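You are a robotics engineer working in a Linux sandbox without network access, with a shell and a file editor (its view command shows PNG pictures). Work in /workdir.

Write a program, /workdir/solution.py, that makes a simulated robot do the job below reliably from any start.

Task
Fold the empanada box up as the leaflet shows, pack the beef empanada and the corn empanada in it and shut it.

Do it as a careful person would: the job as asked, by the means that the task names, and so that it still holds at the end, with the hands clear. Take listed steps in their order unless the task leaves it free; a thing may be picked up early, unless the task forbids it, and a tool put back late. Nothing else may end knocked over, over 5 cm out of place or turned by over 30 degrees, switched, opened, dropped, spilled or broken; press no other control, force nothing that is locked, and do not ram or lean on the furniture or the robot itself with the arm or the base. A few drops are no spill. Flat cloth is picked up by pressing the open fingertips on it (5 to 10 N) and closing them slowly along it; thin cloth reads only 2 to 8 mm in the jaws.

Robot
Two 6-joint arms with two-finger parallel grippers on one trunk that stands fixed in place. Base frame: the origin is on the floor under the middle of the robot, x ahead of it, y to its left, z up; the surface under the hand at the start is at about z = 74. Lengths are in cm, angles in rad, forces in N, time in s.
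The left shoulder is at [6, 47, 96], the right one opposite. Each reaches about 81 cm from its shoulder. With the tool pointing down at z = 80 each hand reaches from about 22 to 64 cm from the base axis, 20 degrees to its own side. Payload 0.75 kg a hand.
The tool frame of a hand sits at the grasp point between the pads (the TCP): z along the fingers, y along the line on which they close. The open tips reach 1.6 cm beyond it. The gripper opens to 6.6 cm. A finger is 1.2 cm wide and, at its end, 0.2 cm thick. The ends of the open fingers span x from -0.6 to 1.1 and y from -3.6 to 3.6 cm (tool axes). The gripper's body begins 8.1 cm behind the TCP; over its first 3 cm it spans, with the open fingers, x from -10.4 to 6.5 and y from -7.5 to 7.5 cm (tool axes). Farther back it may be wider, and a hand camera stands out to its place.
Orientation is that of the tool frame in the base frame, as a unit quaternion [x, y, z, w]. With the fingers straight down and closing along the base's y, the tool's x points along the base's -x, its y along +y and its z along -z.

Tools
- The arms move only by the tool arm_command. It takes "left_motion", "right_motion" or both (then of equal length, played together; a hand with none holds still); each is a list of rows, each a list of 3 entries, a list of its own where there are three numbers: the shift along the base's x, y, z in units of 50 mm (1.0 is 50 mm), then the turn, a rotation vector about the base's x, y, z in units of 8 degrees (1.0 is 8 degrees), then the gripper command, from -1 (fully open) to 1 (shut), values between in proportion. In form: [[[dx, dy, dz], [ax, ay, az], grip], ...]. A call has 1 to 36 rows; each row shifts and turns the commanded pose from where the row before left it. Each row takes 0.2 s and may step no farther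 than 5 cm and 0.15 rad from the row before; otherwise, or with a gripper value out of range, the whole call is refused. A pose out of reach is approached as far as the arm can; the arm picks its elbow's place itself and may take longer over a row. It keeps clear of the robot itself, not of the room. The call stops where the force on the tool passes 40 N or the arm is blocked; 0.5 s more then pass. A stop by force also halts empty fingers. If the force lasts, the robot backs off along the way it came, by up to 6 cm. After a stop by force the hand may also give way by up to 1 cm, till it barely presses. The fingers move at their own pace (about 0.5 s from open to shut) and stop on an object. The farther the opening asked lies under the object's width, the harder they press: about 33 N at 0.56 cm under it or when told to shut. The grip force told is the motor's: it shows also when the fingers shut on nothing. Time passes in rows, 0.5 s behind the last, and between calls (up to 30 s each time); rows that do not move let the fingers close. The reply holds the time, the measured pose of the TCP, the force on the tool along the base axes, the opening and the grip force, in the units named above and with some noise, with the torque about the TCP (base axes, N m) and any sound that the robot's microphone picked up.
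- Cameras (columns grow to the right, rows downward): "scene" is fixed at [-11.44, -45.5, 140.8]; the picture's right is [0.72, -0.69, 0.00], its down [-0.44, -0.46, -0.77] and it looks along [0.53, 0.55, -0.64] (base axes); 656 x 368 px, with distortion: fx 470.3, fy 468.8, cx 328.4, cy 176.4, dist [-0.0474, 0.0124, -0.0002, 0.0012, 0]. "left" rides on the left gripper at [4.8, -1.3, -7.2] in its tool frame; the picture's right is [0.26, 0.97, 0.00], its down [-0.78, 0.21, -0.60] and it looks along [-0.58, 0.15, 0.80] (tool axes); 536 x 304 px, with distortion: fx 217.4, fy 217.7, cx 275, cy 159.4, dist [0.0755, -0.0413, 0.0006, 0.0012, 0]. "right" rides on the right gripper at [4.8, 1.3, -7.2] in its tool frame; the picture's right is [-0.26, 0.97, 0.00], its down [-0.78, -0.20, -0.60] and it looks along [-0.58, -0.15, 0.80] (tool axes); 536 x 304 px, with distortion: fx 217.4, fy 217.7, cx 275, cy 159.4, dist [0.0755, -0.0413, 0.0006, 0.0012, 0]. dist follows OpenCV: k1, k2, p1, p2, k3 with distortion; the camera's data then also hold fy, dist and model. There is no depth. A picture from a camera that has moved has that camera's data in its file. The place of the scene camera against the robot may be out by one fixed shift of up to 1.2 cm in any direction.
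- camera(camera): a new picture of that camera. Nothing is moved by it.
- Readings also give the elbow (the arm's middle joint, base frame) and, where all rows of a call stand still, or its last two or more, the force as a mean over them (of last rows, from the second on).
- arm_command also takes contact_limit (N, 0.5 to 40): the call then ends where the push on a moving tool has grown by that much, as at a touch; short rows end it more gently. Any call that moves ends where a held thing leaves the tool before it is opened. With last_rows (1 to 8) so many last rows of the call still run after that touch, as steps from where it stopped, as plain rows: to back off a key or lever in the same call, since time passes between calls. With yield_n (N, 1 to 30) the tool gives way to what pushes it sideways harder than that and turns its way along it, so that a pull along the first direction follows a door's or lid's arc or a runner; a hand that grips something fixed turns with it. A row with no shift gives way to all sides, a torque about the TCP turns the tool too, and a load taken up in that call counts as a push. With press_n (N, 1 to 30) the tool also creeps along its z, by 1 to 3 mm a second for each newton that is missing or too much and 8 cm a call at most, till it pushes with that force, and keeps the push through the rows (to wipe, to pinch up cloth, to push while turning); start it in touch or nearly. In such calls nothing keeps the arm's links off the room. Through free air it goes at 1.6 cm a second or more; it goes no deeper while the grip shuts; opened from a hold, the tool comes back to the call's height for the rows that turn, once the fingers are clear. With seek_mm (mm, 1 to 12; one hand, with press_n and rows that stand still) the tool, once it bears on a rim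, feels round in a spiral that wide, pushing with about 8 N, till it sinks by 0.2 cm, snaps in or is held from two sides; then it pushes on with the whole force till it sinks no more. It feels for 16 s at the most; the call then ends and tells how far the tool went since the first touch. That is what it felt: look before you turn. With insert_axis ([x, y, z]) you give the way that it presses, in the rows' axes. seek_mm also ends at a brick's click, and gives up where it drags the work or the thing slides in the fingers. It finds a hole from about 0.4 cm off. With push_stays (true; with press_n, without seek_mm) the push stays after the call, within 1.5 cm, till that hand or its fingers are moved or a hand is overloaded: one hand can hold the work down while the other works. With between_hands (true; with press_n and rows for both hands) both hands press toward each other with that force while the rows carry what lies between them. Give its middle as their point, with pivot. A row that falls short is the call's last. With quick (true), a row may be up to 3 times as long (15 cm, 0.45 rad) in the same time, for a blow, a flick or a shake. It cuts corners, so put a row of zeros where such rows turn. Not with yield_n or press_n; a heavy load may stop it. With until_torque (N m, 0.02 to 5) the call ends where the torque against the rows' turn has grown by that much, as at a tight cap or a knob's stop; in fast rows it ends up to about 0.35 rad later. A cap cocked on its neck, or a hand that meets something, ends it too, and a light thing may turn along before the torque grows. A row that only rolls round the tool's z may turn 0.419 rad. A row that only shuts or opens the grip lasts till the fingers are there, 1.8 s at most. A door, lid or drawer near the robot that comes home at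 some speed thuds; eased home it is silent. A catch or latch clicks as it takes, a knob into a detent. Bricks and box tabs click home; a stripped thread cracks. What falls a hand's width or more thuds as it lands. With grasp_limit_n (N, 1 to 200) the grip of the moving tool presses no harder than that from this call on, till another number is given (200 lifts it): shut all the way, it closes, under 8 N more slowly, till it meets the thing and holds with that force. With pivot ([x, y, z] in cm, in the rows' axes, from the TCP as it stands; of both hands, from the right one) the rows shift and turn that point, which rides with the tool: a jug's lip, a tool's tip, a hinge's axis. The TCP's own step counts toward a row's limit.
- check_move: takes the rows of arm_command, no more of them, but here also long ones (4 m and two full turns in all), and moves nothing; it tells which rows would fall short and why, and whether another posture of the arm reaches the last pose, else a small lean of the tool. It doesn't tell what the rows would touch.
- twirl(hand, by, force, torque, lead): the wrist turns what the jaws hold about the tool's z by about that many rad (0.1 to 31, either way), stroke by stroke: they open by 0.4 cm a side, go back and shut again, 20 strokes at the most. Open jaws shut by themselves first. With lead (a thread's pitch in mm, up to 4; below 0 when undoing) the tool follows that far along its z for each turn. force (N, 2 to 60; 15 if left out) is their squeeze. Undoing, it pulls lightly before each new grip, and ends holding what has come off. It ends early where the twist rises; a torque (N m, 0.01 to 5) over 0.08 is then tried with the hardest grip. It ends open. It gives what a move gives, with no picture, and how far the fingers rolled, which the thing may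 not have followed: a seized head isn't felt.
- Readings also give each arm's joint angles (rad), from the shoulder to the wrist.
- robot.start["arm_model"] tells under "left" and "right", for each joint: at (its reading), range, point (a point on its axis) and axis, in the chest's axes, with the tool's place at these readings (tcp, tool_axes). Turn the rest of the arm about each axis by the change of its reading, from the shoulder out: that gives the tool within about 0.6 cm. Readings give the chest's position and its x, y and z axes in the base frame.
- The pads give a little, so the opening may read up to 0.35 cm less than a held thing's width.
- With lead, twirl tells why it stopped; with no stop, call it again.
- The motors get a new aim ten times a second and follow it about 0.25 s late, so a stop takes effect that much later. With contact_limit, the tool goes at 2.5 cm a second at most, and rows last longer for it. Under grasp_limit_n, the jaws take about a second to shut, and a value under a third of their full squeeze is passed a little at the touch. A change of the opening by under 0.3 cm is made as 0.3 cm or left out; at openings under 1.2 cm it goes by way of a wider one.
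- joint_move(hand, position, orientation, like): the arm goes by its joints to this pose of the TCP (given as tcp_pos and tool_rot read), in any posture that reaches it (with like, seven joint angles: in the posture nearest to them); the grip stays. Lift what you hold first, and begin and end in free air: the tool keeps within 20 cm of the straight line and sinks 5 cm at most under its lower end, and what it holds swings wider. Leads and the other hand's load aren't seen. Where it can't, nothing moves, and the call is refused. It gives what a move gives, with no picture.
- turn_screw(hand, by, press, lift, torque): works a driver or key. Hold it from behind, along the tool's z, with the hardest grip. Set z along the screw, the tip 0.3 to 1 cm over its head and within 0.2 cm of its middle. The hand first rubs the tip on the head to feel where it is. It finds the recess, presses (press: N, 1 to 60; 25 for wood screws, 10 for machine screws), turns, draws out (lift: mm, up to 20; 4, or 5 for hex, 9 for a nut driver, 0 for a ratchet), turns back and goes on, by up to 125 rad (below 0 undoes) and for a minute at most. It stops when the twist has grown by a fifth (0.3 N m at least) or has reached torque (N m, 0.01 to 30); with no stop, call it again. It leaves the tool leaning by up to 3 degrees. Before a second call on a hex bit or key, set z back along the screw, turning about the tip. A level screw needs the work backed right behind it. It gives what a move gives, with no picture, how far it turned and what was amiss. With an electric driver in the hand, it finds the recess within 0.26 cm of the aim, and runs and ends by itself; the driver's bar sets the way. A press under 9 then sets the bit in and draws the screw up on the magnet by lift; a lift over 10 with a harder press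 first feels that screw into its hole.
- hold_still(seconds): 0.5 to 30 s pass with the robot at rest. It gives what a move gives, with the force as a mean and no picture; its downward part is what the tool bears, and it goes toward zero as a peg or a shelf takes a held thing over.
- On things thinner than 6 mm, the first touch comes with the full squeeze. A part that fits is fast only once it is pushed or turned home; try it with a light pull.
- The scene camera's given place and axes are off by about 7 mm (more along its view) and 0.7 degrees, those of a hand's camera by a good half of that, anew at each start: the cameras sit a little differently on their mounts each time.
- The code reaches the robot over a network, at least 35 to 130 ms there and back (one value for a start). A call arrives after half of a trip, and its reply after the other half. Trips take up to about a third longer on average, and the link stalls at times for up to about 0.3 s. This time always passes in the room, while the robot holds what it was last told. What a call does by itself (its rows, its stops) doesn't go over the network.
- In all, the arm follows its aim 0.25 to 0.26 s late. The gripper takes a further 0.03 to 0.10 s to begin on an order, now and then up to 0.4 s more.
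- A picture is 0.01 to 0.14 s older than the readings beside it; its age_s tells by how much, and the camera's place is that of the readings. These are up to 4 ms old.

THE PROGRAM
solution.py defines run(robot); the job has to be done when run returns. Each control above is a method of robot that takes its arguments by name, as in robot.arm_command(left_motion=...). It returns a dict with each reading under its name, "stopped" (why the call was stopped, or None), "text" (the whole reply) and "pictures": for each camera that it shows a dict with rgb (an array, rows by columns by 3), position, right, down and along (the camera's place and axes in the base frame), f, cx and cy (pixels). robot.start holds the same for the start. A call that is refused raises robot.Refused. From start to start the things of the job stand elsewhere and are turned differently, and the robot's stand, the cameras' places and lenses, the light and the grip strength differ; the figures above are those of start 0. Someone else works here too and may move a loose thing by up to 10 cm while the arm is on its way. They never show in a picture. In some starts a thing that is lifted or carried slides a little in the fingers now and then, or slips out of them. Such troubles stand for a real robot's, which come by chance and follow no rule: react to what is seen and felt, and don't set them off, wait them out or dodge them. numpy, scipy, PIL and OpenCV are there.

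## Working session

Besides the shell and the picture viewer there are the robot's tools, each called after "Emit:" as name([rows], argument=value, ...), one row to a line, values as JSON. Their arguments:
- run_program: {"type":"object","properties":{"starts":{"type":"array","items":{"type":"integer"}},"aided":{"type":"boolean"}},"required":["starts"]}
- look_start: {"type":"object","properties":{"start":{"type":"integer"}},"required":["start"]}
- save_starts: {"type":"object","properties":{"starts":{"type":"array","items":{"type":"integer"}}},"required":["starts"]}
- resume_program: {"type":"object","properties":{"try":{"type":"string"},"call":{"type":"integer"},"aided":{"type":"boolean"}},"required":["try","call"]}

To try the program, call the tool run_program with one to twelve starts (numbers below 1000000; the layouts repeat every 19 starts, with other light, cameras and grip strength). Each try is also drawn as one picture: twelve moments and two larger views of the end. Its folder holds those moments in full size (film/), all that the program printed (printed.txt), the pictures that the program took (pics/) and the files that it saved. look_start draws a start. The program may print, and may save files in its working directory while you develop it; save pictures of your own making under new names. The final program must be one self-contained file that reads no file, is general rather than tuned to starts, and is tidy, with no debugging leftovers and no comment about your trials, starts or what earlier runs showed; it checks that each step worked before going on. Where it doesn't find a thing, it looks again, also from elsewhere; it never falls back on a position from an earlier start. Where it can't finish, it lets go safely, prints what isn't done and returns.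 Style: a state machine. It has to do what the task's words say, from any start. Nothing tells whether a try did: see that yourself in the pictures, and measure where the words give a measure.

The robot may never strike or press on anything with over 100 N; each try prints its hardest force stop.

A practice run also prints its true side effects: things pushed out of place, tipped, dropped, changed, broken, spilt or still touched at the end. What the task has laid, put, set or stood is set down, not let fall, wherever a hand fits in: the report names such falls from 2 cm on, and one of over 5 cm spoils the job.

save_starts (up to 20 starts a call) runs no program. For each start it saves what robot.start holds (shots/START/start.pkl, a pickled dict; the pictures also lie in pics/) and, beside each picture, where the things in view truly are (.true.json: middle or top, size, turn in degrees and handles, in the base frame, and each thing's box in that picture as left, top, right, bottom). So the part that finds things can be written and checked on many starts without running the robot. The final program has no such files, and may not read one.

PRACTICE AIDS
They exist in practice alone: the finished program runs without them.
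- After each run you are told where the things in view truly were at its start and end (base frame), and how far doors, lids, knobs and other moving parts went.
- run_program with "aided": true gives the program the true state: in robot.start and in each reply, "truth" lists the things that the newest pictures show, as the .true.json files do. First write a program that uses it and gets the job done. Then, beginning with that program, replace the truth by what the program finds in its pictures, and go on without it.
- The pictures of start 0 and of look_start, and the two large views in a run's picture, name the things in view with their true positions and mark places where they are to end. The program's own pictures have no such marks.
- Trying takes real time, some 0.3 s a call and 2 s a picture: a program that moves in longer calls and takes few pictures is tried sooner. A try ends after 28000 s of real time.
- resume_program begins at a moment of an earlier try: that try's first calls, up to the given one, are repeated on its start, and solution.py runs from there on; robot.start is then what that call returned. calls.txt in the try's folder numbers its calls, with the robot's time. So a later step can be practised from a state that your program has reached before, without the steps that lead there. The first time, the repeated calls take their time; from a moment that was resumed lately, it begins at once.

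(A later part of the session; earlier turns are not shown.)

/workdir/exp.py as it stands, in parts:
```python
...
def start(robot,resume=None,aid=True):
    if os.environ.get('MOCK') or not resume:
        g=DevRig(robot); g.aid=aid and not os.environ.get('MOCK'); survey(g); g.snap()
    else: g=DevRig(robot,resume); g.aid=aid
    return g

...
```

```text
truly, at the start (base frame, cm): empanada box middle [29.1, 23.6, 74.1], turned 155.0 degrees; beef empanada middle [44.6, -14.3, 76.1], turned -31.0 degrees; empanada box inside top [29.0, 23.5, 74.3], turned 155.0 degrees; corn empanada middle [38.4, -22.1, 76.1], turned -46.0 degrees; empanada box left back ear middle [34.4, 10.3, 74.1], turned to 0.0 degrees (shut 90.0, open 0.0); empanada box back wall middle [24.9, 14.6, 74.1], turned to -0.0 degrees (shut 90.0, open 0.0); empanada box left side middle [38.5, 19.3, 74.1], turned to 0.0 degrees (shut 90.0, open 0.0); empanada box left lid wing middle [29.4, 1.9, 74.1], turned to 0.0 degrees (shut 90.0, open 0.0); empanada box lid middle [21.0, 6.1, 74.1], turned to 0.0 degrees (shut 90.0, open 0.0); empanada box left front ear middle [42.8, 28.5, 74.1], turned to -0.0 degrees (shut 90.0, open 0.0); empanada box front wall middle [33.3, 32.6, 74.1], turned to -0.0 degrees (shut 90.0, open 0.0); empanada box right side middle [19.6, 28.0, 74.1], turned to 0.0 degrees (shut 90.0, open 0.0); empanada box lid flap middle [17.2, -2.0, 74.1], turned to 0.0 degrees (shut 90.0, open 0.0); empanada box wall top middle [34.3, 35.0, 74.1], turned to -0.0 degrees (shut 90.0, open 0.0); serving board middle [41.5, -18.2, 74.4], turned -38.0 degrees; empanada box inner wall middle [35.4, 37.3, 74.1], turned to 0.0 degrees (shut 90.0, open 0.0)
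truly, at the end (base frame, cm): empanada box middle [29.8, 23.7, 74.2], turned 158.0 degrees; beef empanada middle [44.6, -14.3, 76.1], turned -31.0 degrees; empanada box inside top [29.7, 23.6, 74.3], turned 158.0 degrees; corn empanada middle [38.4, -22.1, 76.1], turned -46.0 degrees; empanada box right front ear middle [23.9, 37.0, 74.2], turned to 0.1 degrees (shut 90.0, open 0.0); empanada box inner wall middle [35.4, 37.7, 74.2], turned to -0.0 degrees (shut 90.0, open 0.0); empanada box wall top middle [34.4, 35.4, 74.2], turned to -0.0 degrees (shut 90.0, open 0.0); empanada box front wall middle [33.5, 33.0, 74.2], turned to 0.1 degrees (shut 90.0, open 0.0); empanada box right side middle [20.1, 27.6, 74.2], turned to 0.0 degrees (shut 90.0, open 0.0); empanada box left front ear middle [43.2, 29.3, 74.2], turned to 0.0 degrees (shut 90.0, open 0.0); serving board middle [41.5, -18.2, 74.4], turned -38.0 degrees; empanada box left side middle [39.5, 19.9, 74.2], turned to 1.4 degrees (shut 90.0, open 0.0); empanada box right back ear middle [16.5, 18.4, 74.2], turned to 0.0 degrees (shut 90.0, open 0.0); empanada box back wall middle [26.1, 14.5, 74.2], turned to 0.0 degrees (shut 90.0, open 0.0); empanada box left back ear middle [35.9, 11.0, 75.5], turned to 29.8 degrees (shut 90.0, open 0.0); empanada box lid flap middle [19.4, -2.6, 74.1], turned to 0.0 degrees (shut 90.0, open 0.0)
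truly, parts that move: empanada box left back ear turns from 90 (shut) to 0 (open) degrees: 0 at the start, 0 to 59.2 on the way, 29.8 at the end; empanada box back wall turns from 90 (shut) to 0 (open) degrees: -0 at the start, -0.1 to -0 on the way, 0 at the end; empanada box left side turns from 90 (shut) to 0 (open) degrees: 0 at the start, 0 to 4.1 on the way, 1.4 at the end; empanada box left lid wing turns from 90 (shut) to 0 (open) degrees: 0 at the start, 0 to 0 on the way, -0 at the end; empanada box lid turns from 90 (shut) to 0 (open) degrees: 0 at the start, 0 to 0.1 on the way, -0 at the end; empanada box left front ear turns from 90 (shut) to 0 (open) degrees: -0 at the start, -0 to -0 on the way, 0 at the end; empanada box front wall turns from 90 (shut) to 0 (open) degrees: -0 at the start, -0 to 0.1 on the way, 0.1 at the end; empanada box right side turns from 90 (shut) to 0 (open) degrees: 0 at the start, 0 to 0 on the way, 0 at the end
sides: stopped in row 5 (left hand): the force on the tool passed its limit at 46 N (the readings are from after the stop); the commanded pose is now the measured one
sides: stopped in row 22 (left hand): the force on the tool passed its limit at 44 N (the readings are from after the stop); the commanded pose is now the measured one
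sides: stopped in row 6 (left hand): the force on the tool passed its limit at 43 N (the readings are from after the stop); the commanded pose is now the measured one
sides: stopped in row 3 (left hand): the force on the tool passed its limit at 43 N (the readings are from after the stop); the commanded pose is now the measured one
sides: stopped in row 3 (left hand): the force on the tool passed its limit at 46 N (the readings are from after the stop); the commanded pose is now the measured one
sides: stopped in row 8 (left hand): the force on the tool passed its limit at 43 N (the readings are from after the stop); the commanded pose is now the measured one
sides: stopped in row 6 (left hand): the force on the tool passed its limit at 42 N (the readings are from after the stop); the commanded pose is now the measured one
sides: stopped in row 4 (left hand): the force on the tool passed its limit at 44 N (the readings are from after the stop); the commanded pose is now the measured one
Not done: fold up the sides, fold in the ears, lock the front wall, lift the lid, fold the wings, fold the flap, raise the back wall, pack the empanadas, shut the box

start 9: the program ran to its end; ended at 1568 s after 546 calls; force stops 4, the hardest at 40 N; side effects: none; picture: runs/063_start9/film.png
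truly, at the start (base frame, cm): empanada box middle [37.9, 21.7, 74.1], turned 163.0 degrees; beef empanada middle [48.5, -19.5, 76.1], turned 9.0 degrees; empanada box inside top [37.8, 21.5, 74.3], turned 163.0 degrees; corn empanada middle [48.8, -29.5, 76.1], turned -6.0 degrees; empanada box lid flap middle [29.7, -5.4, 74.1], turned to 0.0 degrees (shut 90.0, open 0.0); empanada box left lid wing middle [41.2, 0.2, 74.1], turned to 0.0 degrees (shut 90.0, open 0.0); empanada box lid middle [32.3, 3.1, 74.1], turned to 0.0 degrees (shut 90.0, open 0.0); serving board middle [48.6, -24.5, 74.4], turned 2.0 degrees; empanada box right lid wing middle [23.2, 5.6, 74.1], turned to 0.0 degrees (shut 90.0, open 0.0); empanada box right side middle [27.9, 24.7, 74.1], turned to 0.0 degrees (shut 90.0, open 0.0); empanada box back wall middle [35.0, 12.1, 74.1], turned to -0.0 degrees (shut 90.0, open 0.0); empanada box front wall middle [40.7, 31.2, 74.1], turned to -0.0 degrees (shut 90.0, open 0.0); empanada box left side middle [47.8, 18.7, 74.1], turned to 0.0 degrees (shut 90.0, open 0.0); empanada box right back ear middle [25.1, 15.2, 74.1], turned to 0.0 degrees (shut 90.0, open 0.0); empanada box wall top middle [41.5, 33.6, 74.1], turned to -0.0 degrees (shut 90.0, open 0.0); empanada box right front ear middle [30.8, 34.4, 74.1], turned to -0.0 degrees (shut 90.0, open 0.0)
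truly, at the end (base frame, cm): empanada box middle [35.1, 15.7, 74.2], turned 171.0 degrees; beef empanada middle [48.5, -19.5, 76.1], turned 9.0 degrees; empanada box inside top [35.1, 15.5, 74.3], turned 171.0 degrees; corn empanada middle [48.8, -29.5, 76.1], turned -6.0 degrees; empanada box inner wall middle [36.4, 23.9, 79.2], turned to 73.2 degrees (shut 90.0, open 0.0); empanada box right front ear middle [30.7, 24.2, 76.8], turned to 81.0 degrees (shut 90.0, open 0.0); empanada box front wall middle [36.5, 24.6, 76.0], turned to 53.3 degrees (shut 90.0, open 0.0); empanada box left front ear middle [42.0, 22.4, 76.8], turned to 81.0 degrees (shut 90.0, open 0.0); empanada box right side middle [26.7, 17.0, 76.4], turned to 81.4 degrees (shut 90.0, open 0.0); serving board middle [48.6, -24.5, 74.4], turned 2.0 degrees; empanada box lid flap middle [30.7, -12.3, 74.2], turned to 0.7 degrees (shut 90.0, open 0.0); empanada box left side middle [43.5, 14.3, 76.4], turned to 81.3 degrees (shut 90.0, open 0.0); empanada box right back ear middle [28.1, 9.3, 76.7], turned to 89.4 degrees (shut 90.0, open 0.0); empanada box left back ear middle [39.9, 7.5, 76.7], turned to 89.6 degrees (shut 90.0, open 0.0); empanada box lid middle [32.1, -3.4, 74.2], turned to -0.0 degrees (shut 90.0, open 0.0); empanada box left lid wing middle [41.4, -5.2, 74.2], turned to 0.2 degrees (shut 90.0, open 0.0)
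truly, parts that move: empanada box lid flap turns from 90 (shut) to 0 (open) degrees: 0 at the start, 0 to 0.8 on the way, 0.7 at the end; empanada box left lid wing turns from 90 (shut) to 0 (open) degrees: 0 at the start, 0 to 0.2 on the way, 0.2 at the end; empanada box lid turns from 90 (shut) to 0 (open) degrees: 0 at the start, -0.2 to 1.8 on the way, -0 at the end; empanada box right lid wing turns from 90 (shut) to 0 (open) degrees: 0 at the start, 0 to 0.1 on the way, 0.1 at the end; empanada box right side turns from 90 (shut) to 0 (open) degrees: 0 at the start, 0 to 137.5 on the way, 81.4 at the end; empanada box back wall turns from 90 (shut) to 0 (open) degrees: -0 at the start, -2.2 to 0.2 on the way, 0 at the end; empanada box front wall turns from 90 (shut) to 0 (open) degrees: -0 at the start, -0 to 94.2 on the way, 53.3 at the end; empanada box left side turns from 90 (shut) to 0 (open) degrees: 0 at the start, 0 to 137 on the way, 81.3 at the end
front: the inner wall is not in the fingers
front: the inner wall is not in the fingers
front: stopped in row 2 (right hand): the force on the tool passed its limit at 40 N (the readings are from after the stop); the commanded pose is now the measured one
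front: stopped in row 2 (right hand): the force on the tool passed its limit at 40 N (the readings are from after the stop); the commanded pose is now the measured one
front: stopped in row 2 (right hand): the force on the tool passed its limit at 40 N (the readings are from after the stop); the commanded pose is now the measured one
front: stopped in row 7 (left hand): the force on the tool passed its limit at 40 N (the readings are from after the stop); the commanded pose is now the measured one
front: the top does not come right
Not done: lock the front wall, lift the lid, fold the wings, fold the flap, raise the back wall, pack the empanadas, shut the box

start 11: the program ran to its end; ended at 2575 s after 817 calls; force stops 0; side effects: none; picture: runs/063_start11/film.png
truly, at the start (base frame, cm): empanada box middle [34.3, 28.8, 74.1], turned 170.0 degrees; beef empanada middle [36.3, -13.6, 76.1], turned 6.0 degrees; empanada box inside top [34.2, 28.6, 74.3], turned 170.0 degrees; corn empanada middle [36.1, -23.6, 76.1], turned -9.0 degrees; empanada box left side middle [44.5, 27.0, 74.1], turned to 0.0 degrees (shut 90.0, open 0.0); empanada box left front ear middle [46.2, 37.0, 74.1], turned to -0.0 degrees (shut 90.0, open 0.0); empanada box front wall middle [36.0, 38.6, 74.1], turned to -0.0 degrees (shut 90.0, open 0.0); empanada box wall top middle [36.4, 41.1, 74.1], turned to -0.0 degrees (shut 90.0, open 0.0); empanada box inner wall middle [36.8, 43.6, 74.1], turned to 0.0 degrees (shut 90.0, open 0.0); empanada box leaflet middle [65.1, 33.3, 87.3], turned -88.0 degrees; empanada box left back ear middle [42.8, 17.3, 74.1], turned to 0.0 degrees (shut 90.0, open 0.0); empanada box back wall middle [32.6, 19.0, 74.1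], turned to -0.0 degrees (shut 90.0, open 0.0); empanada box lid flap middle [29.4, 0.9, 74.1], turned to 0.0 degrees (shut 90.0, open 0.0); empanada box right side middle [24.0, 30.5, 74.1], turned to 0.0 degrees (shut 90.0, open 0.0); empanada box right front ear middle [25.8, 40.6, 74.1], turned to -0.0 degrees (shut 90.0, open 0.0); serving board middle [36.2, -18.6, 74.4], turned -1.0 degrees
truly, at the end (base frame, cm): empanada box middle [32.7, 18.6, 74.1], turned -3.0 degrees; beef empanada middle [36.3, -14.0, 76.1], turned 3.0 degrees; empanada box inside top [32.7, 18.7, 74.3], turned -3.0 degrees; corn empanada middle [29.4, 2.7, 75.3], turned -78.0 degrees; empanada box lid flap middle [33.7, 39.6, 88.5], turned to 42.2 degrees (shut 90.0, open 0.0); empanada box left lid wing middle [25.9, 34.3, 82.6], turned to 96.3 degrees (shut 90.0, open 0.0); empanada box lid middle [33.5, 35.0, 81.3], turned to 28.1 degrees (shut 90.0, open 0.0); empanada box right lid wing middle [41.1, 33.6, 82.6], turned to 90.5 degrees (shut 90.0, open 0.0); empanada box left back ear middle [27.0, 26.2, 76.8], turned to 89.1 degrees (shut 90.0, open 0.0); empanada box back wall middle [33.1, 28.3, 75.0], turned to 21.5 degrees (shut 90.0, open 0.0); empanada box right back ear middle [39.3, 25.7, 77.0], turned to 87.7 degrees (shut 90.0, open 0.0); serving board middle [36.2, -18.7, 74.4], turned -1.0 degrees; empanada box left side middle [24.1, 19.0, 76.4], turned to 80.5 degrees (shut 90.0, open 0.0); empanada box right side middle [41.4, 18.1, 76.3], turned to 73.8 degrees (shut 90.0, open 0.0); empanada box left front ear middle [26.4, 10.7, 76.8], turned to 73.0 degrees (shut 90.0, open 0.0); empanada box inner wall middle [32.1, 7.6, 79.2], turned to 77.3 degrees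 (shut 90.0, open 0.0)
truly, parts that move: empanada box left side turns from 90 (shut) to 0 (open) degrees: 0 at the start, -0.2 to 137.3 on the way, 80.5 at the end; empanada box left front ear turns from 90 (shut) to 0 (open) degrees: -0 at the start, -3.8 to 122.5 on the way, 73 at the end; empanada box front wall turns from 90 (shut) to 0 (open) degrees: -0 at the start, -0 to 93 on the way, 35.5 at the end; empanada box wall top turns from 90 (shut) to 0 (open) degrees: -0 at the start, -6.4 to 16.6 on the way, 1.2 at the end; empanada box inner wall turns from 90 (shut) to 0 (open) degrees: 0 at the start, 0 to 128.6 on the way, 77.3 at the end; empanada box left back ear turns from 90 (shut) to 0 (open) degrees: 0 at the start, -3.9 to 150.4 on the way, 89.1 at the end; empanada box back wall turns from 90 (shut) to 0 (open) degrees: -0 at the start, -2.5 to 53.6 on the way, 21.5 at the end; empanada box lid flap turns from 90 (shut) to 0 (open) degrees: 0 at the start, 0 to 98.5 on the way, 42.2 at the end
front: the inner wall is not in the fingers
front: the box is not where it was
wings: the box is not where it was
wings: the box is not where it was
wings: the box is not where it was
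wings: the box is not where it was
wings: the box was not found
pack: the box is not where it was
pack: the box is not where it was
pack: the box is not where it was
pack: the box is not where it was
pack: the box was not found
pack: the box was not found
pack: the box was not found
pack: the box was not found
pack: the box was not found
pack: the box was not found
pack: the box was not found
Not done: pack the empanadas, shut the box

start 13: the program ran to its end; ended at 379 s after 161 calls; force stops 8, the hardest at 40 N; side effects: none; picture: runs/063_start13/film.png
truly, at the start (base frame, cm): empanada box middle [36.5, 21.0, 74.1], turned 174.0 degrees; beef empanada middle [42.7, -19.6, 76.1], turned 0.0 degrees; empanada box inside top [36.5, 20.9, 74.3], turned 174.0 degrees; corn empanada middle [41.5, -29.6, 76.1], turned -15.0 degrees; empanada box back wall middle [35.4, 11.2, 74.1], turned to -0.0 degrees (shut 90.0, open 0.0); empanada box lid middle [34.3, 1.8, 74.1], turned to 0.0 degrees (shut 90.0, open 0.0); empanada box right back ear middle [25.1, 12.4, 74.1], turned to 0.0 degrees (shut 90.0, open 0.0); empanada box right lid wing middle [24.9, 2.6, 74.1], turned to 0.0 degrees (shut 90.0, open 0.0); empanada box left back ear middle [45.7, 10.1, 74.1], turned to 0.0 degrees (shut 90.0, open 0.0); empanada box left lid wing middle [43.6, 0.5, 74.1], turned to 0.0 degrees (shut 90.0, open 0.0); empanada box right side middle [26.1, 22.2, 74.1], turned to 0.0 degrees (shut 90.0, open 0.0); empanada box lid flap middle [33.3, -7.1, 74.1], turned to 0.0 degrees (shut 90.0, open 0.0); empanada box left side middle [46.8, 19.9, 74.1], turned to 0.0 degrees (shut 90.0, open 0.0); serving board middle [42.1, -24.6, 74.4], turned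 -7.0 degrees; empanada box front wall middle [37.6, 30.9, 74.1], turned to -0.0 degrees (shut 90.0, open 0.0); empanada box right front ear middle [27.3, 32.3, 74.1], turned to -0.0 degrees (shut 90.0, open 0.0)
truly, at the end (base frame, cm): empanada box middle [33.6, 40.4, 74.2], turned 176.0 degrees; beef empanada middle [42.7, -19.6, 76.1], turned 0.0 degrees; empanada box inside top [33.5, 40.2, 74.3], turned 176.0 degrees; corn empanada middle [41.5, -29.6, 76.1], turned -15.0 degrees; empanada box right side middle [23.2, 41.1, 74.2], turned to 0.1 degrees (shut 90.0, open 0.0); empanada box right front ear middle [23.9, 51.3, 74.2], turned to 0.0 degrees (shut 90.0, open 0.0); empanada box front wall middle [34.2, 50.3, 74.1], turned to -0.0 degrees (shut 90.0, open 0.0); empanada box wall top middle [34.4, 52.9, 74.1], turned to 0.0 degrees (shut 90.0, open 0.0); empanada box right back ear middle [22.5, 31.3, 74.2], turned to 0.1 degrees (shut 90.0, open 0.0); empanada box back wall middle [32.9, 30.5, 74.2], turned to 0.0 degrees (shut 90.0, open 0.0); empanada box inner wall middle [34.6, 55.4, 74.1], turned to -0.0 degrees (shut 90.0, open 0.0); empanada box left side middle [43.9, 39.7, 74.2], turned to 0.1 degrees (shut 90.0, open 0.0); serving board middle [42.1, -24.6, 74.4], turned -7.0 degrees; empanada box left front ear middle [44.6, 49.8, 74.2], turned to 0.1 degrees (shut 90.0, open 0.0); empanada box left back ear middle [43.2, 29.8, 74.2], turned to 0.2 degrees (shut 90.0, open 0.0); empanada box right lid wing middle [22.8, 21.5, 74.2], turned to 0.1 degrees (shut 90.0, open 0.0)
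truly, parts that move: empanada box back wall turns from 90 (shut) to 0 (open) degrees: -0 at the start, -0 to -0 on the way, 0 at the end; empanada box lid turns from 90 (shut) to 0 (open) degrees: 0 at the start, 0 to 0 on the way, -0 at the end; empanada box right back ear turns from 90 (shut) to 0 (open) degrees: 0 at the start, 0 to 0.1 on the way, 0.1 at the end; empanada box right lid wing turns from 90 (shut) to 0 (open) degrees: 0 at the start, 0 to 0.1 on the way, 0.1 at the end; empanada box left back ear turns from 90 (shut) to 0 (open) degrees: 0 at the start, 0 to 0.2 on the way, 0.2 at the end; empanada box left lid wing turns from 90 (shut) to 0 (open) degrees: 0 at the start, 0 to 0.1 on the way, 0.1 at the end; empanada box right side turns from 90 (shut) to 0 (open) degrees: 0 at the start, 0 to 0.1 on the way, 0.1 at the end; empanada box lid flap turns from 90 (shut) to 0 (open) degrees: 0 at the start, 0 to 0.3 on the way, 0.3 at the end
sides: stopped in row 6 (right hand): the force on the tool passed its limit at 40 N (the readings are from after the stop); the commanded pose is now the measured one
sides: stopped in row 6 (right hand): the force on the tool passed its limit at 40 N (the readings are from after the stop); the commanded pose is now the measured one
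sides: stopped in row 6 (right hand): the force on the tool passed its limit at 40 N (the readings are from after the stop); the commanded pose is now the measured one
sides: stopped in row 6 (right hand): the force on the tool passed its limit at 40 N (the readings are from after the stop); the commanded pose is now the measured one
sides: stopped in row 6 (right hand): the force on the tool passed its limit at 40 N (the readings are from after the stop); the commanded pose is now the measured one
sides: stopped in row 6 (right hand): the force on the tool passed its limit at 40 N (the readings are from after the stop); the commanded pose is now the measured one
sides: stopped in row 6 (right hand): the force on the tool passed its limit at 40 N (the readings are from after the stop); the commanded pose is now the measured one
sides: stopped in row 6 (right hand): the force on the tool passed its limit at 40 N (the readings are from after the stop); the commanded pose is now the measured one
Not done: fold up the sides, fold in the ears, lock the front wall, lift the lid, fold the wings, fold the flap, raise the back wall, pack the empanadas, shut the box

start 14: the program ran to its end; ended at 1586 s after 545 calls; force stops 0; side effects: none; picture: runs/063_start14/film.png
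truly, at the start (base frame, cm): empanada box middle [37.1, 20.4, 74.1], turned -166.0 degrees; beef empanada middle [34.9, -21.4, 76.1], turned 57.0 degrees; empanada box inside top [37.1, 20.3, 74.3], turned -166.0 degrees; corn empanada middle [42.5, -27.8, 76.1], turned 42.0 degrees; serving board middle [38.7, -24.6, 74.4], turned 50.0 degrees; empanada box right side middle [27.0, 17.9, 74.1], turned to 0.0 degrees (shut 90.0, open 0.0); empanada box right back ear middle [29.4, 8.4, 74.1], turned to 0.0 degrees (shut 90.0, open 0.0); empanada box back wall middle [39.5, 10.8, 74.1], turned to -0.0 degrees (shut 90.0, open 0.0); empanada box right lid wing middle [32.7, -0.9, 74.1], turned to 0.0 degrees (shut 90.0, open 0.0); empanada box lid flap middle [43.9, -7.0, 74.1], turned to 0.0 degrees (shut 90.0, open 0.0); empanada box right front ear middle [24.5, 27.8, 74.1], turned to -0.0 degrees (shut 90.0, open 0.0); empanada box front wall middle [34.7, 30.1, 74.1], turned to -0.0 degrees (shut 90.0, open 0.0); empanada box lid middle [41.7, 1.7, 74.1], turned to 0.0 degrees (shut 90.0, open 0.0); empanada box left side middle [47.2, 22.9, 74.1], turned to 0.0 degrees (shut 90.0, open 0.0); empanada box wall top middle [34.1, 32.6, 74.1], turned to -0.0 degrees (shut 90.0, open 0.0); empanada box left back ear middle [49.5, 13.4, 74.1], turned to 0.0 degrees (shut 90.0, open 0.0)
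truly, at the end (base frame, cm): empanada box middle [32.4, 20.0, 74.2], turned -174.0 degrees; beef empanada middle [34.9, -21.4, 76.1], turned 57.0 degrees; empanada box inside top [32.4, 19.9, 74.3], turned -174.0 degrees; corn empanada middle [42.5, -27.8, 76.1], turned 42.0 degrees; empanada box inner wall middle [31.4, 29.2, 79.8], turned to 78.0 degrees (shut 90.0, open 0.0); empanada box wall top middle [31.3, 30.6, 78.0], turned to 5.7 degrees (shut 90.0, open 0.0); empanada box right front ear middle [25.9, 27.2, 76.8], turned to 80.0 degrees (shut 90.0, open 0.0); empanada box front wall middle [31.4, 29.0, 75.9], turned to 52.1 degrees (shut 90.0, open 0.0); serving board middle [38.7, -24.6, 74.4], turned 50.0 degrees; empanada box right side middle [23.9, 19.1, 76.4], turned to 80.5 degrees (shut 90.0, open 0.0); empanada box left side middle [40.8, 20.9, 76.4], turned to 82.0 degrees (shut 90.0, open 0.0); empanada box right back ear middle [27.2, 12.1, 76.8], turned to 89.0 degrees (shut 90.0, open 0.0); empanada box left back ear middle [39.1, 13.4, 76.7], turned to 89.7 degrees (shut 90.0, open 0.0); empanada box lid flap middle [35.5, -8.1, 74.2], turned to 0.2 degrees (shut 90.0, open 0.0); empanada box back wall middle [33.5, 10.2, 74.2], turned to 0.2 degrees (shut 90.0, open 0.0)
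truly, parts that move: empanada box right side turns from 90 (shut) to 0 (open) degrees: 0 at the start, 0 to 138.2 on the way, 80.5 at the end; empanada box right back ear turns from 90 (shut) to 0 (open) degrees: 0 at the start, -5.7 to 149.6 on the way, 89 at the end; empanada box back wall turns from 90 (shut) to 0 (open) degrees: -0 at the start, -2.1 to 1.8 on the way, 0.2 at the end; empanada box right lid wing turns from 90 (shut) to 0 (open) degrees: 0 at the start, 0 to 0.2 on the way, 0.1 at the end; empanada box lid flap turns from 90 (shut) to 0 (open) degrees: 0 at the start, 0 to 0.3 on the way, 0.2 at the end; empanada box right front ear turns from 90 (shut) to 0 (open) degrees: -0 at the start, -5.2 to 122.3 on the way, 80 at the end; empanada box front wall turns from 90 (shut) to 0 (open) degrees: -0 at the start, -0 to 92.8 on the way, 52.1 at the end; empanada box lid turns from 90 (shut) to 0 (open) degrees: 0 at the start, -0.6 to 2.6 on the way, -0.3 at the end
front: the inner wall is not in the fingers
front: the inner wall is not in the fingers
front: the inner wall is not in the fingers
front: the box is not where it was
front: the top does not come right
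Not done: lock the front wall, lift the lid, fold the wings, fold the flap, raise the back wall, pack the empanadas, shut the box

start 17: the program ran to its end; ended at 1169 s after 409 calls; force stops 4, the hardest at 53 N; side effects: none; picture: runs/063_start17/film.png
truly, at the start (base frame, cm): empanada box middle [41.2, 36.6, 74.1], turned 28.0 degrees; beef empanada middle [46.2, -10.8, 76.1], turned 83.0 degrees; empanada box inside top [41.1, 36.8, 74.3], turned 28.0 degrees; corn empanada middle [55.9, -13.1, 76.1], turned 68.0 degrees; empanada box back wall middle [36.4, 45.4, 74.1], turned to -0.0 degrees (shut 90.0, open 0.0); empanada box right back ear middle [45.6, 50.2, 74.1], turned to 0.0 degrees (shut 90.0, open 0.0); empanada box right side middle [50.3, 41.6, 74.1], turned to 0.0 degrees (shut 90.0, open 0.0); empanada box left back ear middle [27.3, 40.4, 74.1], turned to 0.0 degrees (shut 90.0, open 0.0); empanada box left side middle [32.0, 31.7, 74.1], turned to 0.0 degrees (shut 90.0, open 0.0); empanada box lid middle [32.0, 53.6, 74.1], turned to -0.0 degrees (shut 90.0, open 0.0); empanada box front wall middle [45.9, 27.9, 74.1], turned to -0.0 degrees (shut 90.0, open 0.0); empanada box right lid wing middle [40.1, 58.3, 74.1], turned to 0.0 degrees (shut 90.0, open 0.0); empanada box right front ear middle [55.1, 32.6, 74.1], turned to -0.0 degrees (shut 90.0, open 0.0); empanada box wall top middle [47.1, 25.6, 74.1], turned to -0.0 degrees (shut 90.0, open 0.0); empanada box left lid wing middle [23.6, 49.4, 74.1], turned to 0.0 degrees (shut 90.0, open 0.0); empanada box left front ear middle [36.8, 22.7, 74.1], turned to -0.0 degrees (shut 90.0, open 0.0)
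truly, at the end (base frame, cm): empanada box middle [30.5, 17.5, 74.2], turned 177.0 degrees; beef empanada middle [46.2, -10.8, 76.1], turned 83.0 degrees; empanada box inside top [30.5, 17.3, 74.3], turned 177.0 degrees; corn empanada middle [55.9, -13.1, 76.1], turned 68.0 degrees; empanada box inner wall middle [31.0, 26.4, 80.1], turned to 72.9 degrees (shut 90.0, open 0.0); empanada box wall top middle [31.1, 27.8, 78.2], turned to 5.6 degrees (shut 90.0, open 0.0); empanada box right front ear middle [25.0, 25.7, 77.0], turned to 78.6 degrees (shut 90.0, open 0.0); empanada box front wall middle [31.0, 26.4, 76.0], turned to 56.0 degrees (shut 90.0, open 0.0); empanada box left front ear middle [36.9, 25.0, 77.0], turned to 78.6 degrees (shut 90.0, open 0.0); empanada box right side middle [21.8, 18.0, 76.4], turned to 76.2 degrees (shut 90.0, open 0.0); empanada box left side middle [39.2, 17.0, 76.4], turned to 76.2 degrees (shut 90.0, open 0.0); empanada box lid flap middle [28.8, -10.7, 74.2], turned to 0.2 degrees (shut 90.0, open 0.0); empanada box right back ear middle [23.9, 10.6, 76.9], turned to 89.7 degrees (shut 90.0, open 0.0); empanada box left back ear middle [36.3, 9.8, 76.9], turned to 89.8 degrees (shut 90.0, open 0.0); empanada box back wall middle [29.9, 7.6, 74.2], turned to -0.0 degrees (shut 90.0, open 0.0); serving board middle [51.0, -11.9, 74.4], turned 76.0 degrees
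truly, parts that move: empanada box back wall turns from 90 (shut) to 0 (open) degrees: -0 at the start, -1.6 to 1.7 on the way, -0 at the end; empanada box right back ear turns from 90 (shut) to 0 (open) degrees: 0 at the start, 0 to 150.3 on the way, 89.7 at the end; empanada box right side turns from 90 (shut) to 0 (open) degrees: 0 at the start, 0 to 134.2 on the way, 76.2 at the end; empanada box left back ear turns from 90 (shut) to 0 (open) degrees: 0 at the start, -1 to 150.3 on the way, 89.8 at the end; empanada box left side turns from 90 (shut) to 0 (open) degrees: 0 at the start, 0 to 137.4 on the way, 76.2 at the end; empanada box lid turns from 90 (shut) to 0 (open) degrees: -0 at the start, -0.1 to 2.3 on the way, 0 at the end; empanada box front wall turns from 90 (shut) to 0 (open) degrees: -0 at the start, -0.1 to 99.4 on the way, 56 at the end; empanada box right lid wing turns from 90 (shut) to 0 (open) degrees: 0 at the start, 0 to 0.1 on the way, 0.1 at the end
front: the box is not where it was
front: the box is not where it was
front: stopped in row 4 (left hand): the force on the tool passed its limit at 40 N (the readings are from after the stop); the commanded pose is now the measured one
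front: the box is not where it was
front: stopped in row 2 (right hand): the force on the tool passed its limit at 40 N (the readings are from after the stop); the commanded pose is now the measured one
front: the box is not where it was
front: stopped in row 4 (left hand): the force on the tool passed its limit at 53 N (the readings are from after the stop); the commanded pose is now the measured one
front: the box is not where it was
front: stopped in row 9 (left hand): the force on the tool passed its limit at 41 N (the readings are from after the stop); the commanded pose is now the measured one
Not done: lock the front wall, lift the lid, fold the wings, fold the flap, raise the back wall, pack the empanadas, shut the box
```

```bash
cd /workdir
for i in 2 3 9 11 14 17; do echo "--- $i"; sed -n '/^JOB FrontRoll/,$p' runs/063_start$i/log.txt | grep "JOB\| run \|lift_edge\|crease_top\|wait\|STOP" | grep -v "MOVE" | sed 's/ |l e/ e/; s/stopped in row/row/; s/the force on the tool passed its limit//; s/(the readings.*one//; s/|r e\[[^]]*\] [0-9.]* /|r /' | cut -c1-130 | head -9; done
```

```text
--- 2
JOB FrontRoll top 0.75 left (0, 0, 1, 22) hold ([0.0, 3.5], 40) at [33.2, 17.5],-179 cpu4
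204 run |r F[1,5,26] | 32.6,17.5,-179 
208 lift_edge e[0.17,1.07,-0.16] 1.9 F[1,-4,-1] |r F[5,17,28] | 32.6,17.5,-179 F=1.8 T=18 I=61
209 crease_top e[0.08,0.26,0.06] 1.0 F[4,-6,2] |r F[5,13,26] | 32.6,17.5,-179 F=8 T=17 I=118 Ef+=75 Ef-=75
210 wait 32.7,17.6,-179 F=7 T=16 I=123 Ef+=76 Ef-=76
211 crease_top e[0.23,-0.76,0.01] 1.2 F[0,-3,6] o0.21/24 | 32.7,17.6,-179 F=0 T=5.6 I=95 Ef+=73 Ef-=72
212 crease_top e[0.19,-0.75,0.2] 1.2 F[0,-4,4] o0.22/24 | 32.7,17.6,-179 F=21 T=7 I=74 S-=81
213 crease_top e[0.04,0.07,0.12] 0.2 F[-1,0,1] | 32.7,17.6,-179 F=13 I=73
236 STOP at key 0 row 1 (right hand):  at 40 N  32.3,18.0,-178 F=60 T=5.2 I=80 S+=81 S-=82 Ef+=83 Ef-=83
--- 3
JOB FrontRoll top 0.59 left (0, 0, 1, 22) hold ([0.0, 5.0], 31) at [32.7, 17.6],-173 cpu6
248 run |r F[0,2,23] | 32.9,18.3,-172 L=42 Fl=1.4
252 lift_edge e[-0.04,0.98,-0.36] 1.8 F[1,-5,-0] |r F[2,11,26] | 32.9,18.3,-172 F=0.7 T=14 I=64
253 crease_top e[-0.18,0.49,-0.13] 0.9 F[2,-8,3] |r F[1,1,23] | 32.9,18.3,-172 F=8 T=13 I=126 Ef+=76 Ef-=76
254 wait 32.9,18.3,-172 F=7 T=12 I=128
255 crease_top e[-0.08,-0.57,-0.16] 1.0 F[-2,-3,4] o0.2/30 | 32.9,18.2,-172 F=0 T=2.3 I=98 Ef+=73 Ef-=72
256 crease_top e[-0.09,-0.68,-0.11] 1.3 F[-1,-2,3] o0.2/29 | 32.9,18.2,-172 F=19 T=3.4 I=78
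257 crease_top e[0.01,0.04,-0.16] 0.5 F[-1,0,1] | 32.9,18.2,-172 F=10 T=3.3 I=76
263 STOP at key 8 row 9 (left hand): the held thing left the tool; the commanded pose is now the measured one 32.9,18.2,-172 F=78 
--- 9
JOB FrontRoll top 0.75 left (0, 0, 1, 22) hold ([0.0, 3.5], 40) at [34.1, 16.5],174 cpu4
204 run |r F[2,6,25] | 34.3,16.3,173 
208 lift_edge e[0.11,0.77,-0.06] 1.3 F[3,-7,6] |r F[-1,8,24] | 34.3,16.3,173 T=15 I=61
209 crease_top e[-0.03,1.09,0.1] 1.4 F[2,-2,1] |r F[1,3,25] | 34.3,16.3,173 T=4.3 I=60
210 wait 34.3,16.3,173 
211 crease_top e[-0.14,-0.37,-0.11] 0.3 F[0,-1,3] | 34.3,16.3,173 
!! front: Trouble the inner wall is not in the fingers @ front do run perform crease_top
JOB FrontRoll top 0.75 left (0, 0, 1, 22) hold ([0.0, 3.5], 40) at [34.6, 16.3],173 cpu0
225 run |r F[2,4,24] | 34.5,16.6,173 
--- 11
JOB FrontRoll top 0.66 left (0, 0, 1, 22) hold ([0.0, 3.5], 40) at [35.8, 15.8],179 cpu4
264 run |r F[4,9,27] | 36.5,16.1,179 L=34
268 lift_edge e[0.31,0.78,-0.06] 1.5 F[2,-6,4] |r F[-0,9,26] | 36.5,16.1,180 T=17 I=58 S+=82
269 crease_top e[0.08,1.08,0.06] 1.4 F[3,-4,2] |r F[1,6,26] | 36.5,16.1,180 T=3.8 I=26
270 wait 36.5,16.1,180 L=33
271 crease_top e[0.18,-0.19,0.03] 0.6 F[1,-1,2] | 36.5,16.1,180 
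!! front: Trouble the inner wall is not in the fingers @ front do run perform crease_top
JOB FrontRoll top 0.59 left (0, 0, 1, 22) hold ([0.0, 5.0], 31) at [36.1, 16.2],179 cpu0
286 run |r F[-4,-5,23] | 36.7,16.3,179 
--- 14
JOB FrontRoll top 0.60 left (0, 0, 1, 22) hold ([0.0, 5.0], 40) at [31.9, 20.9],-180 cpu4
214 run |r F[0,3,23] | 32.3,21.0,-179 
218 lift_edge e[0.08,0.67,-0.13] 1.3 F[3,-7,4] |r F[-2,5,25] | 32.3,21.0,-179 T=11 I=63
219 crease_top e[0.05,0.93,-0.03] 1.2 F[2,-2,1] |r F[-0,3,25] | 32.3,21.0,-179 T=1.2 I=64
220 wait 32.3,21.0,-179 I=63
221 crease_top e[0.1,-0.21,-0.16] 0.4 F[-1,1,1] | 32.3,21.0,-179 
!! front: Trouble the inner wall is not in the fingers @ front do run perform crease_top
JOB FrontRoll top 0.61 left (0, 0, 1, 22) hold ([0.0, 5.0], 40) at [33.7, 20.2],179 cpu20
269 run |r F[-0,-2,21] | 34.0,20.5,179 
--- 17
JOB FrontRoll top 0.74 left (0, 0, 1, 22) hold ([0.0, 3.5], 40) at [30.8, 17.9],177 cpu4
!! front: Moved the box is not where it was @ front do run call check_box
JOB FrontRoll top 0.74 left (0, 0, 1, 22) hold ([0.0, 3.5], 40) at [30.7, 17.9],177 cpu0
235 run |r F[0,4,27] | 30.2,17.3,177 
239 lift_edge e[0.02,0.99,-0.14] 1.9 F[1,-5,-1] |r F[2,13,27] | 30.2,17.3,177 F=4.9 T=17 I=58
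240 crease_top e[0.02,0.37,-0.02] 0.9 F[3,-6,3] |r F[1,5,28] | 30.2,17.3,177 F=7 T=15 I=122 Ef+=75 Ef-=75
241 wait 30.2,17.4,177 F=5.6 T=14 I=126 Ef+=76 Ef-=76
242 crease_top e[0.08,-0.66,0.06] 1.0 F[-1,-2,6] o0.2/33 | 30.2,17.4,177 F=0 T=2.1 I=98 Ef+=73 Ef-=72
243 crease_top e[0.06,-0.72,0.12] 1.4 F[2,-3,3] o0.2/32 | 30.2,17.4,177 F=19 T=5.2 I=77
```

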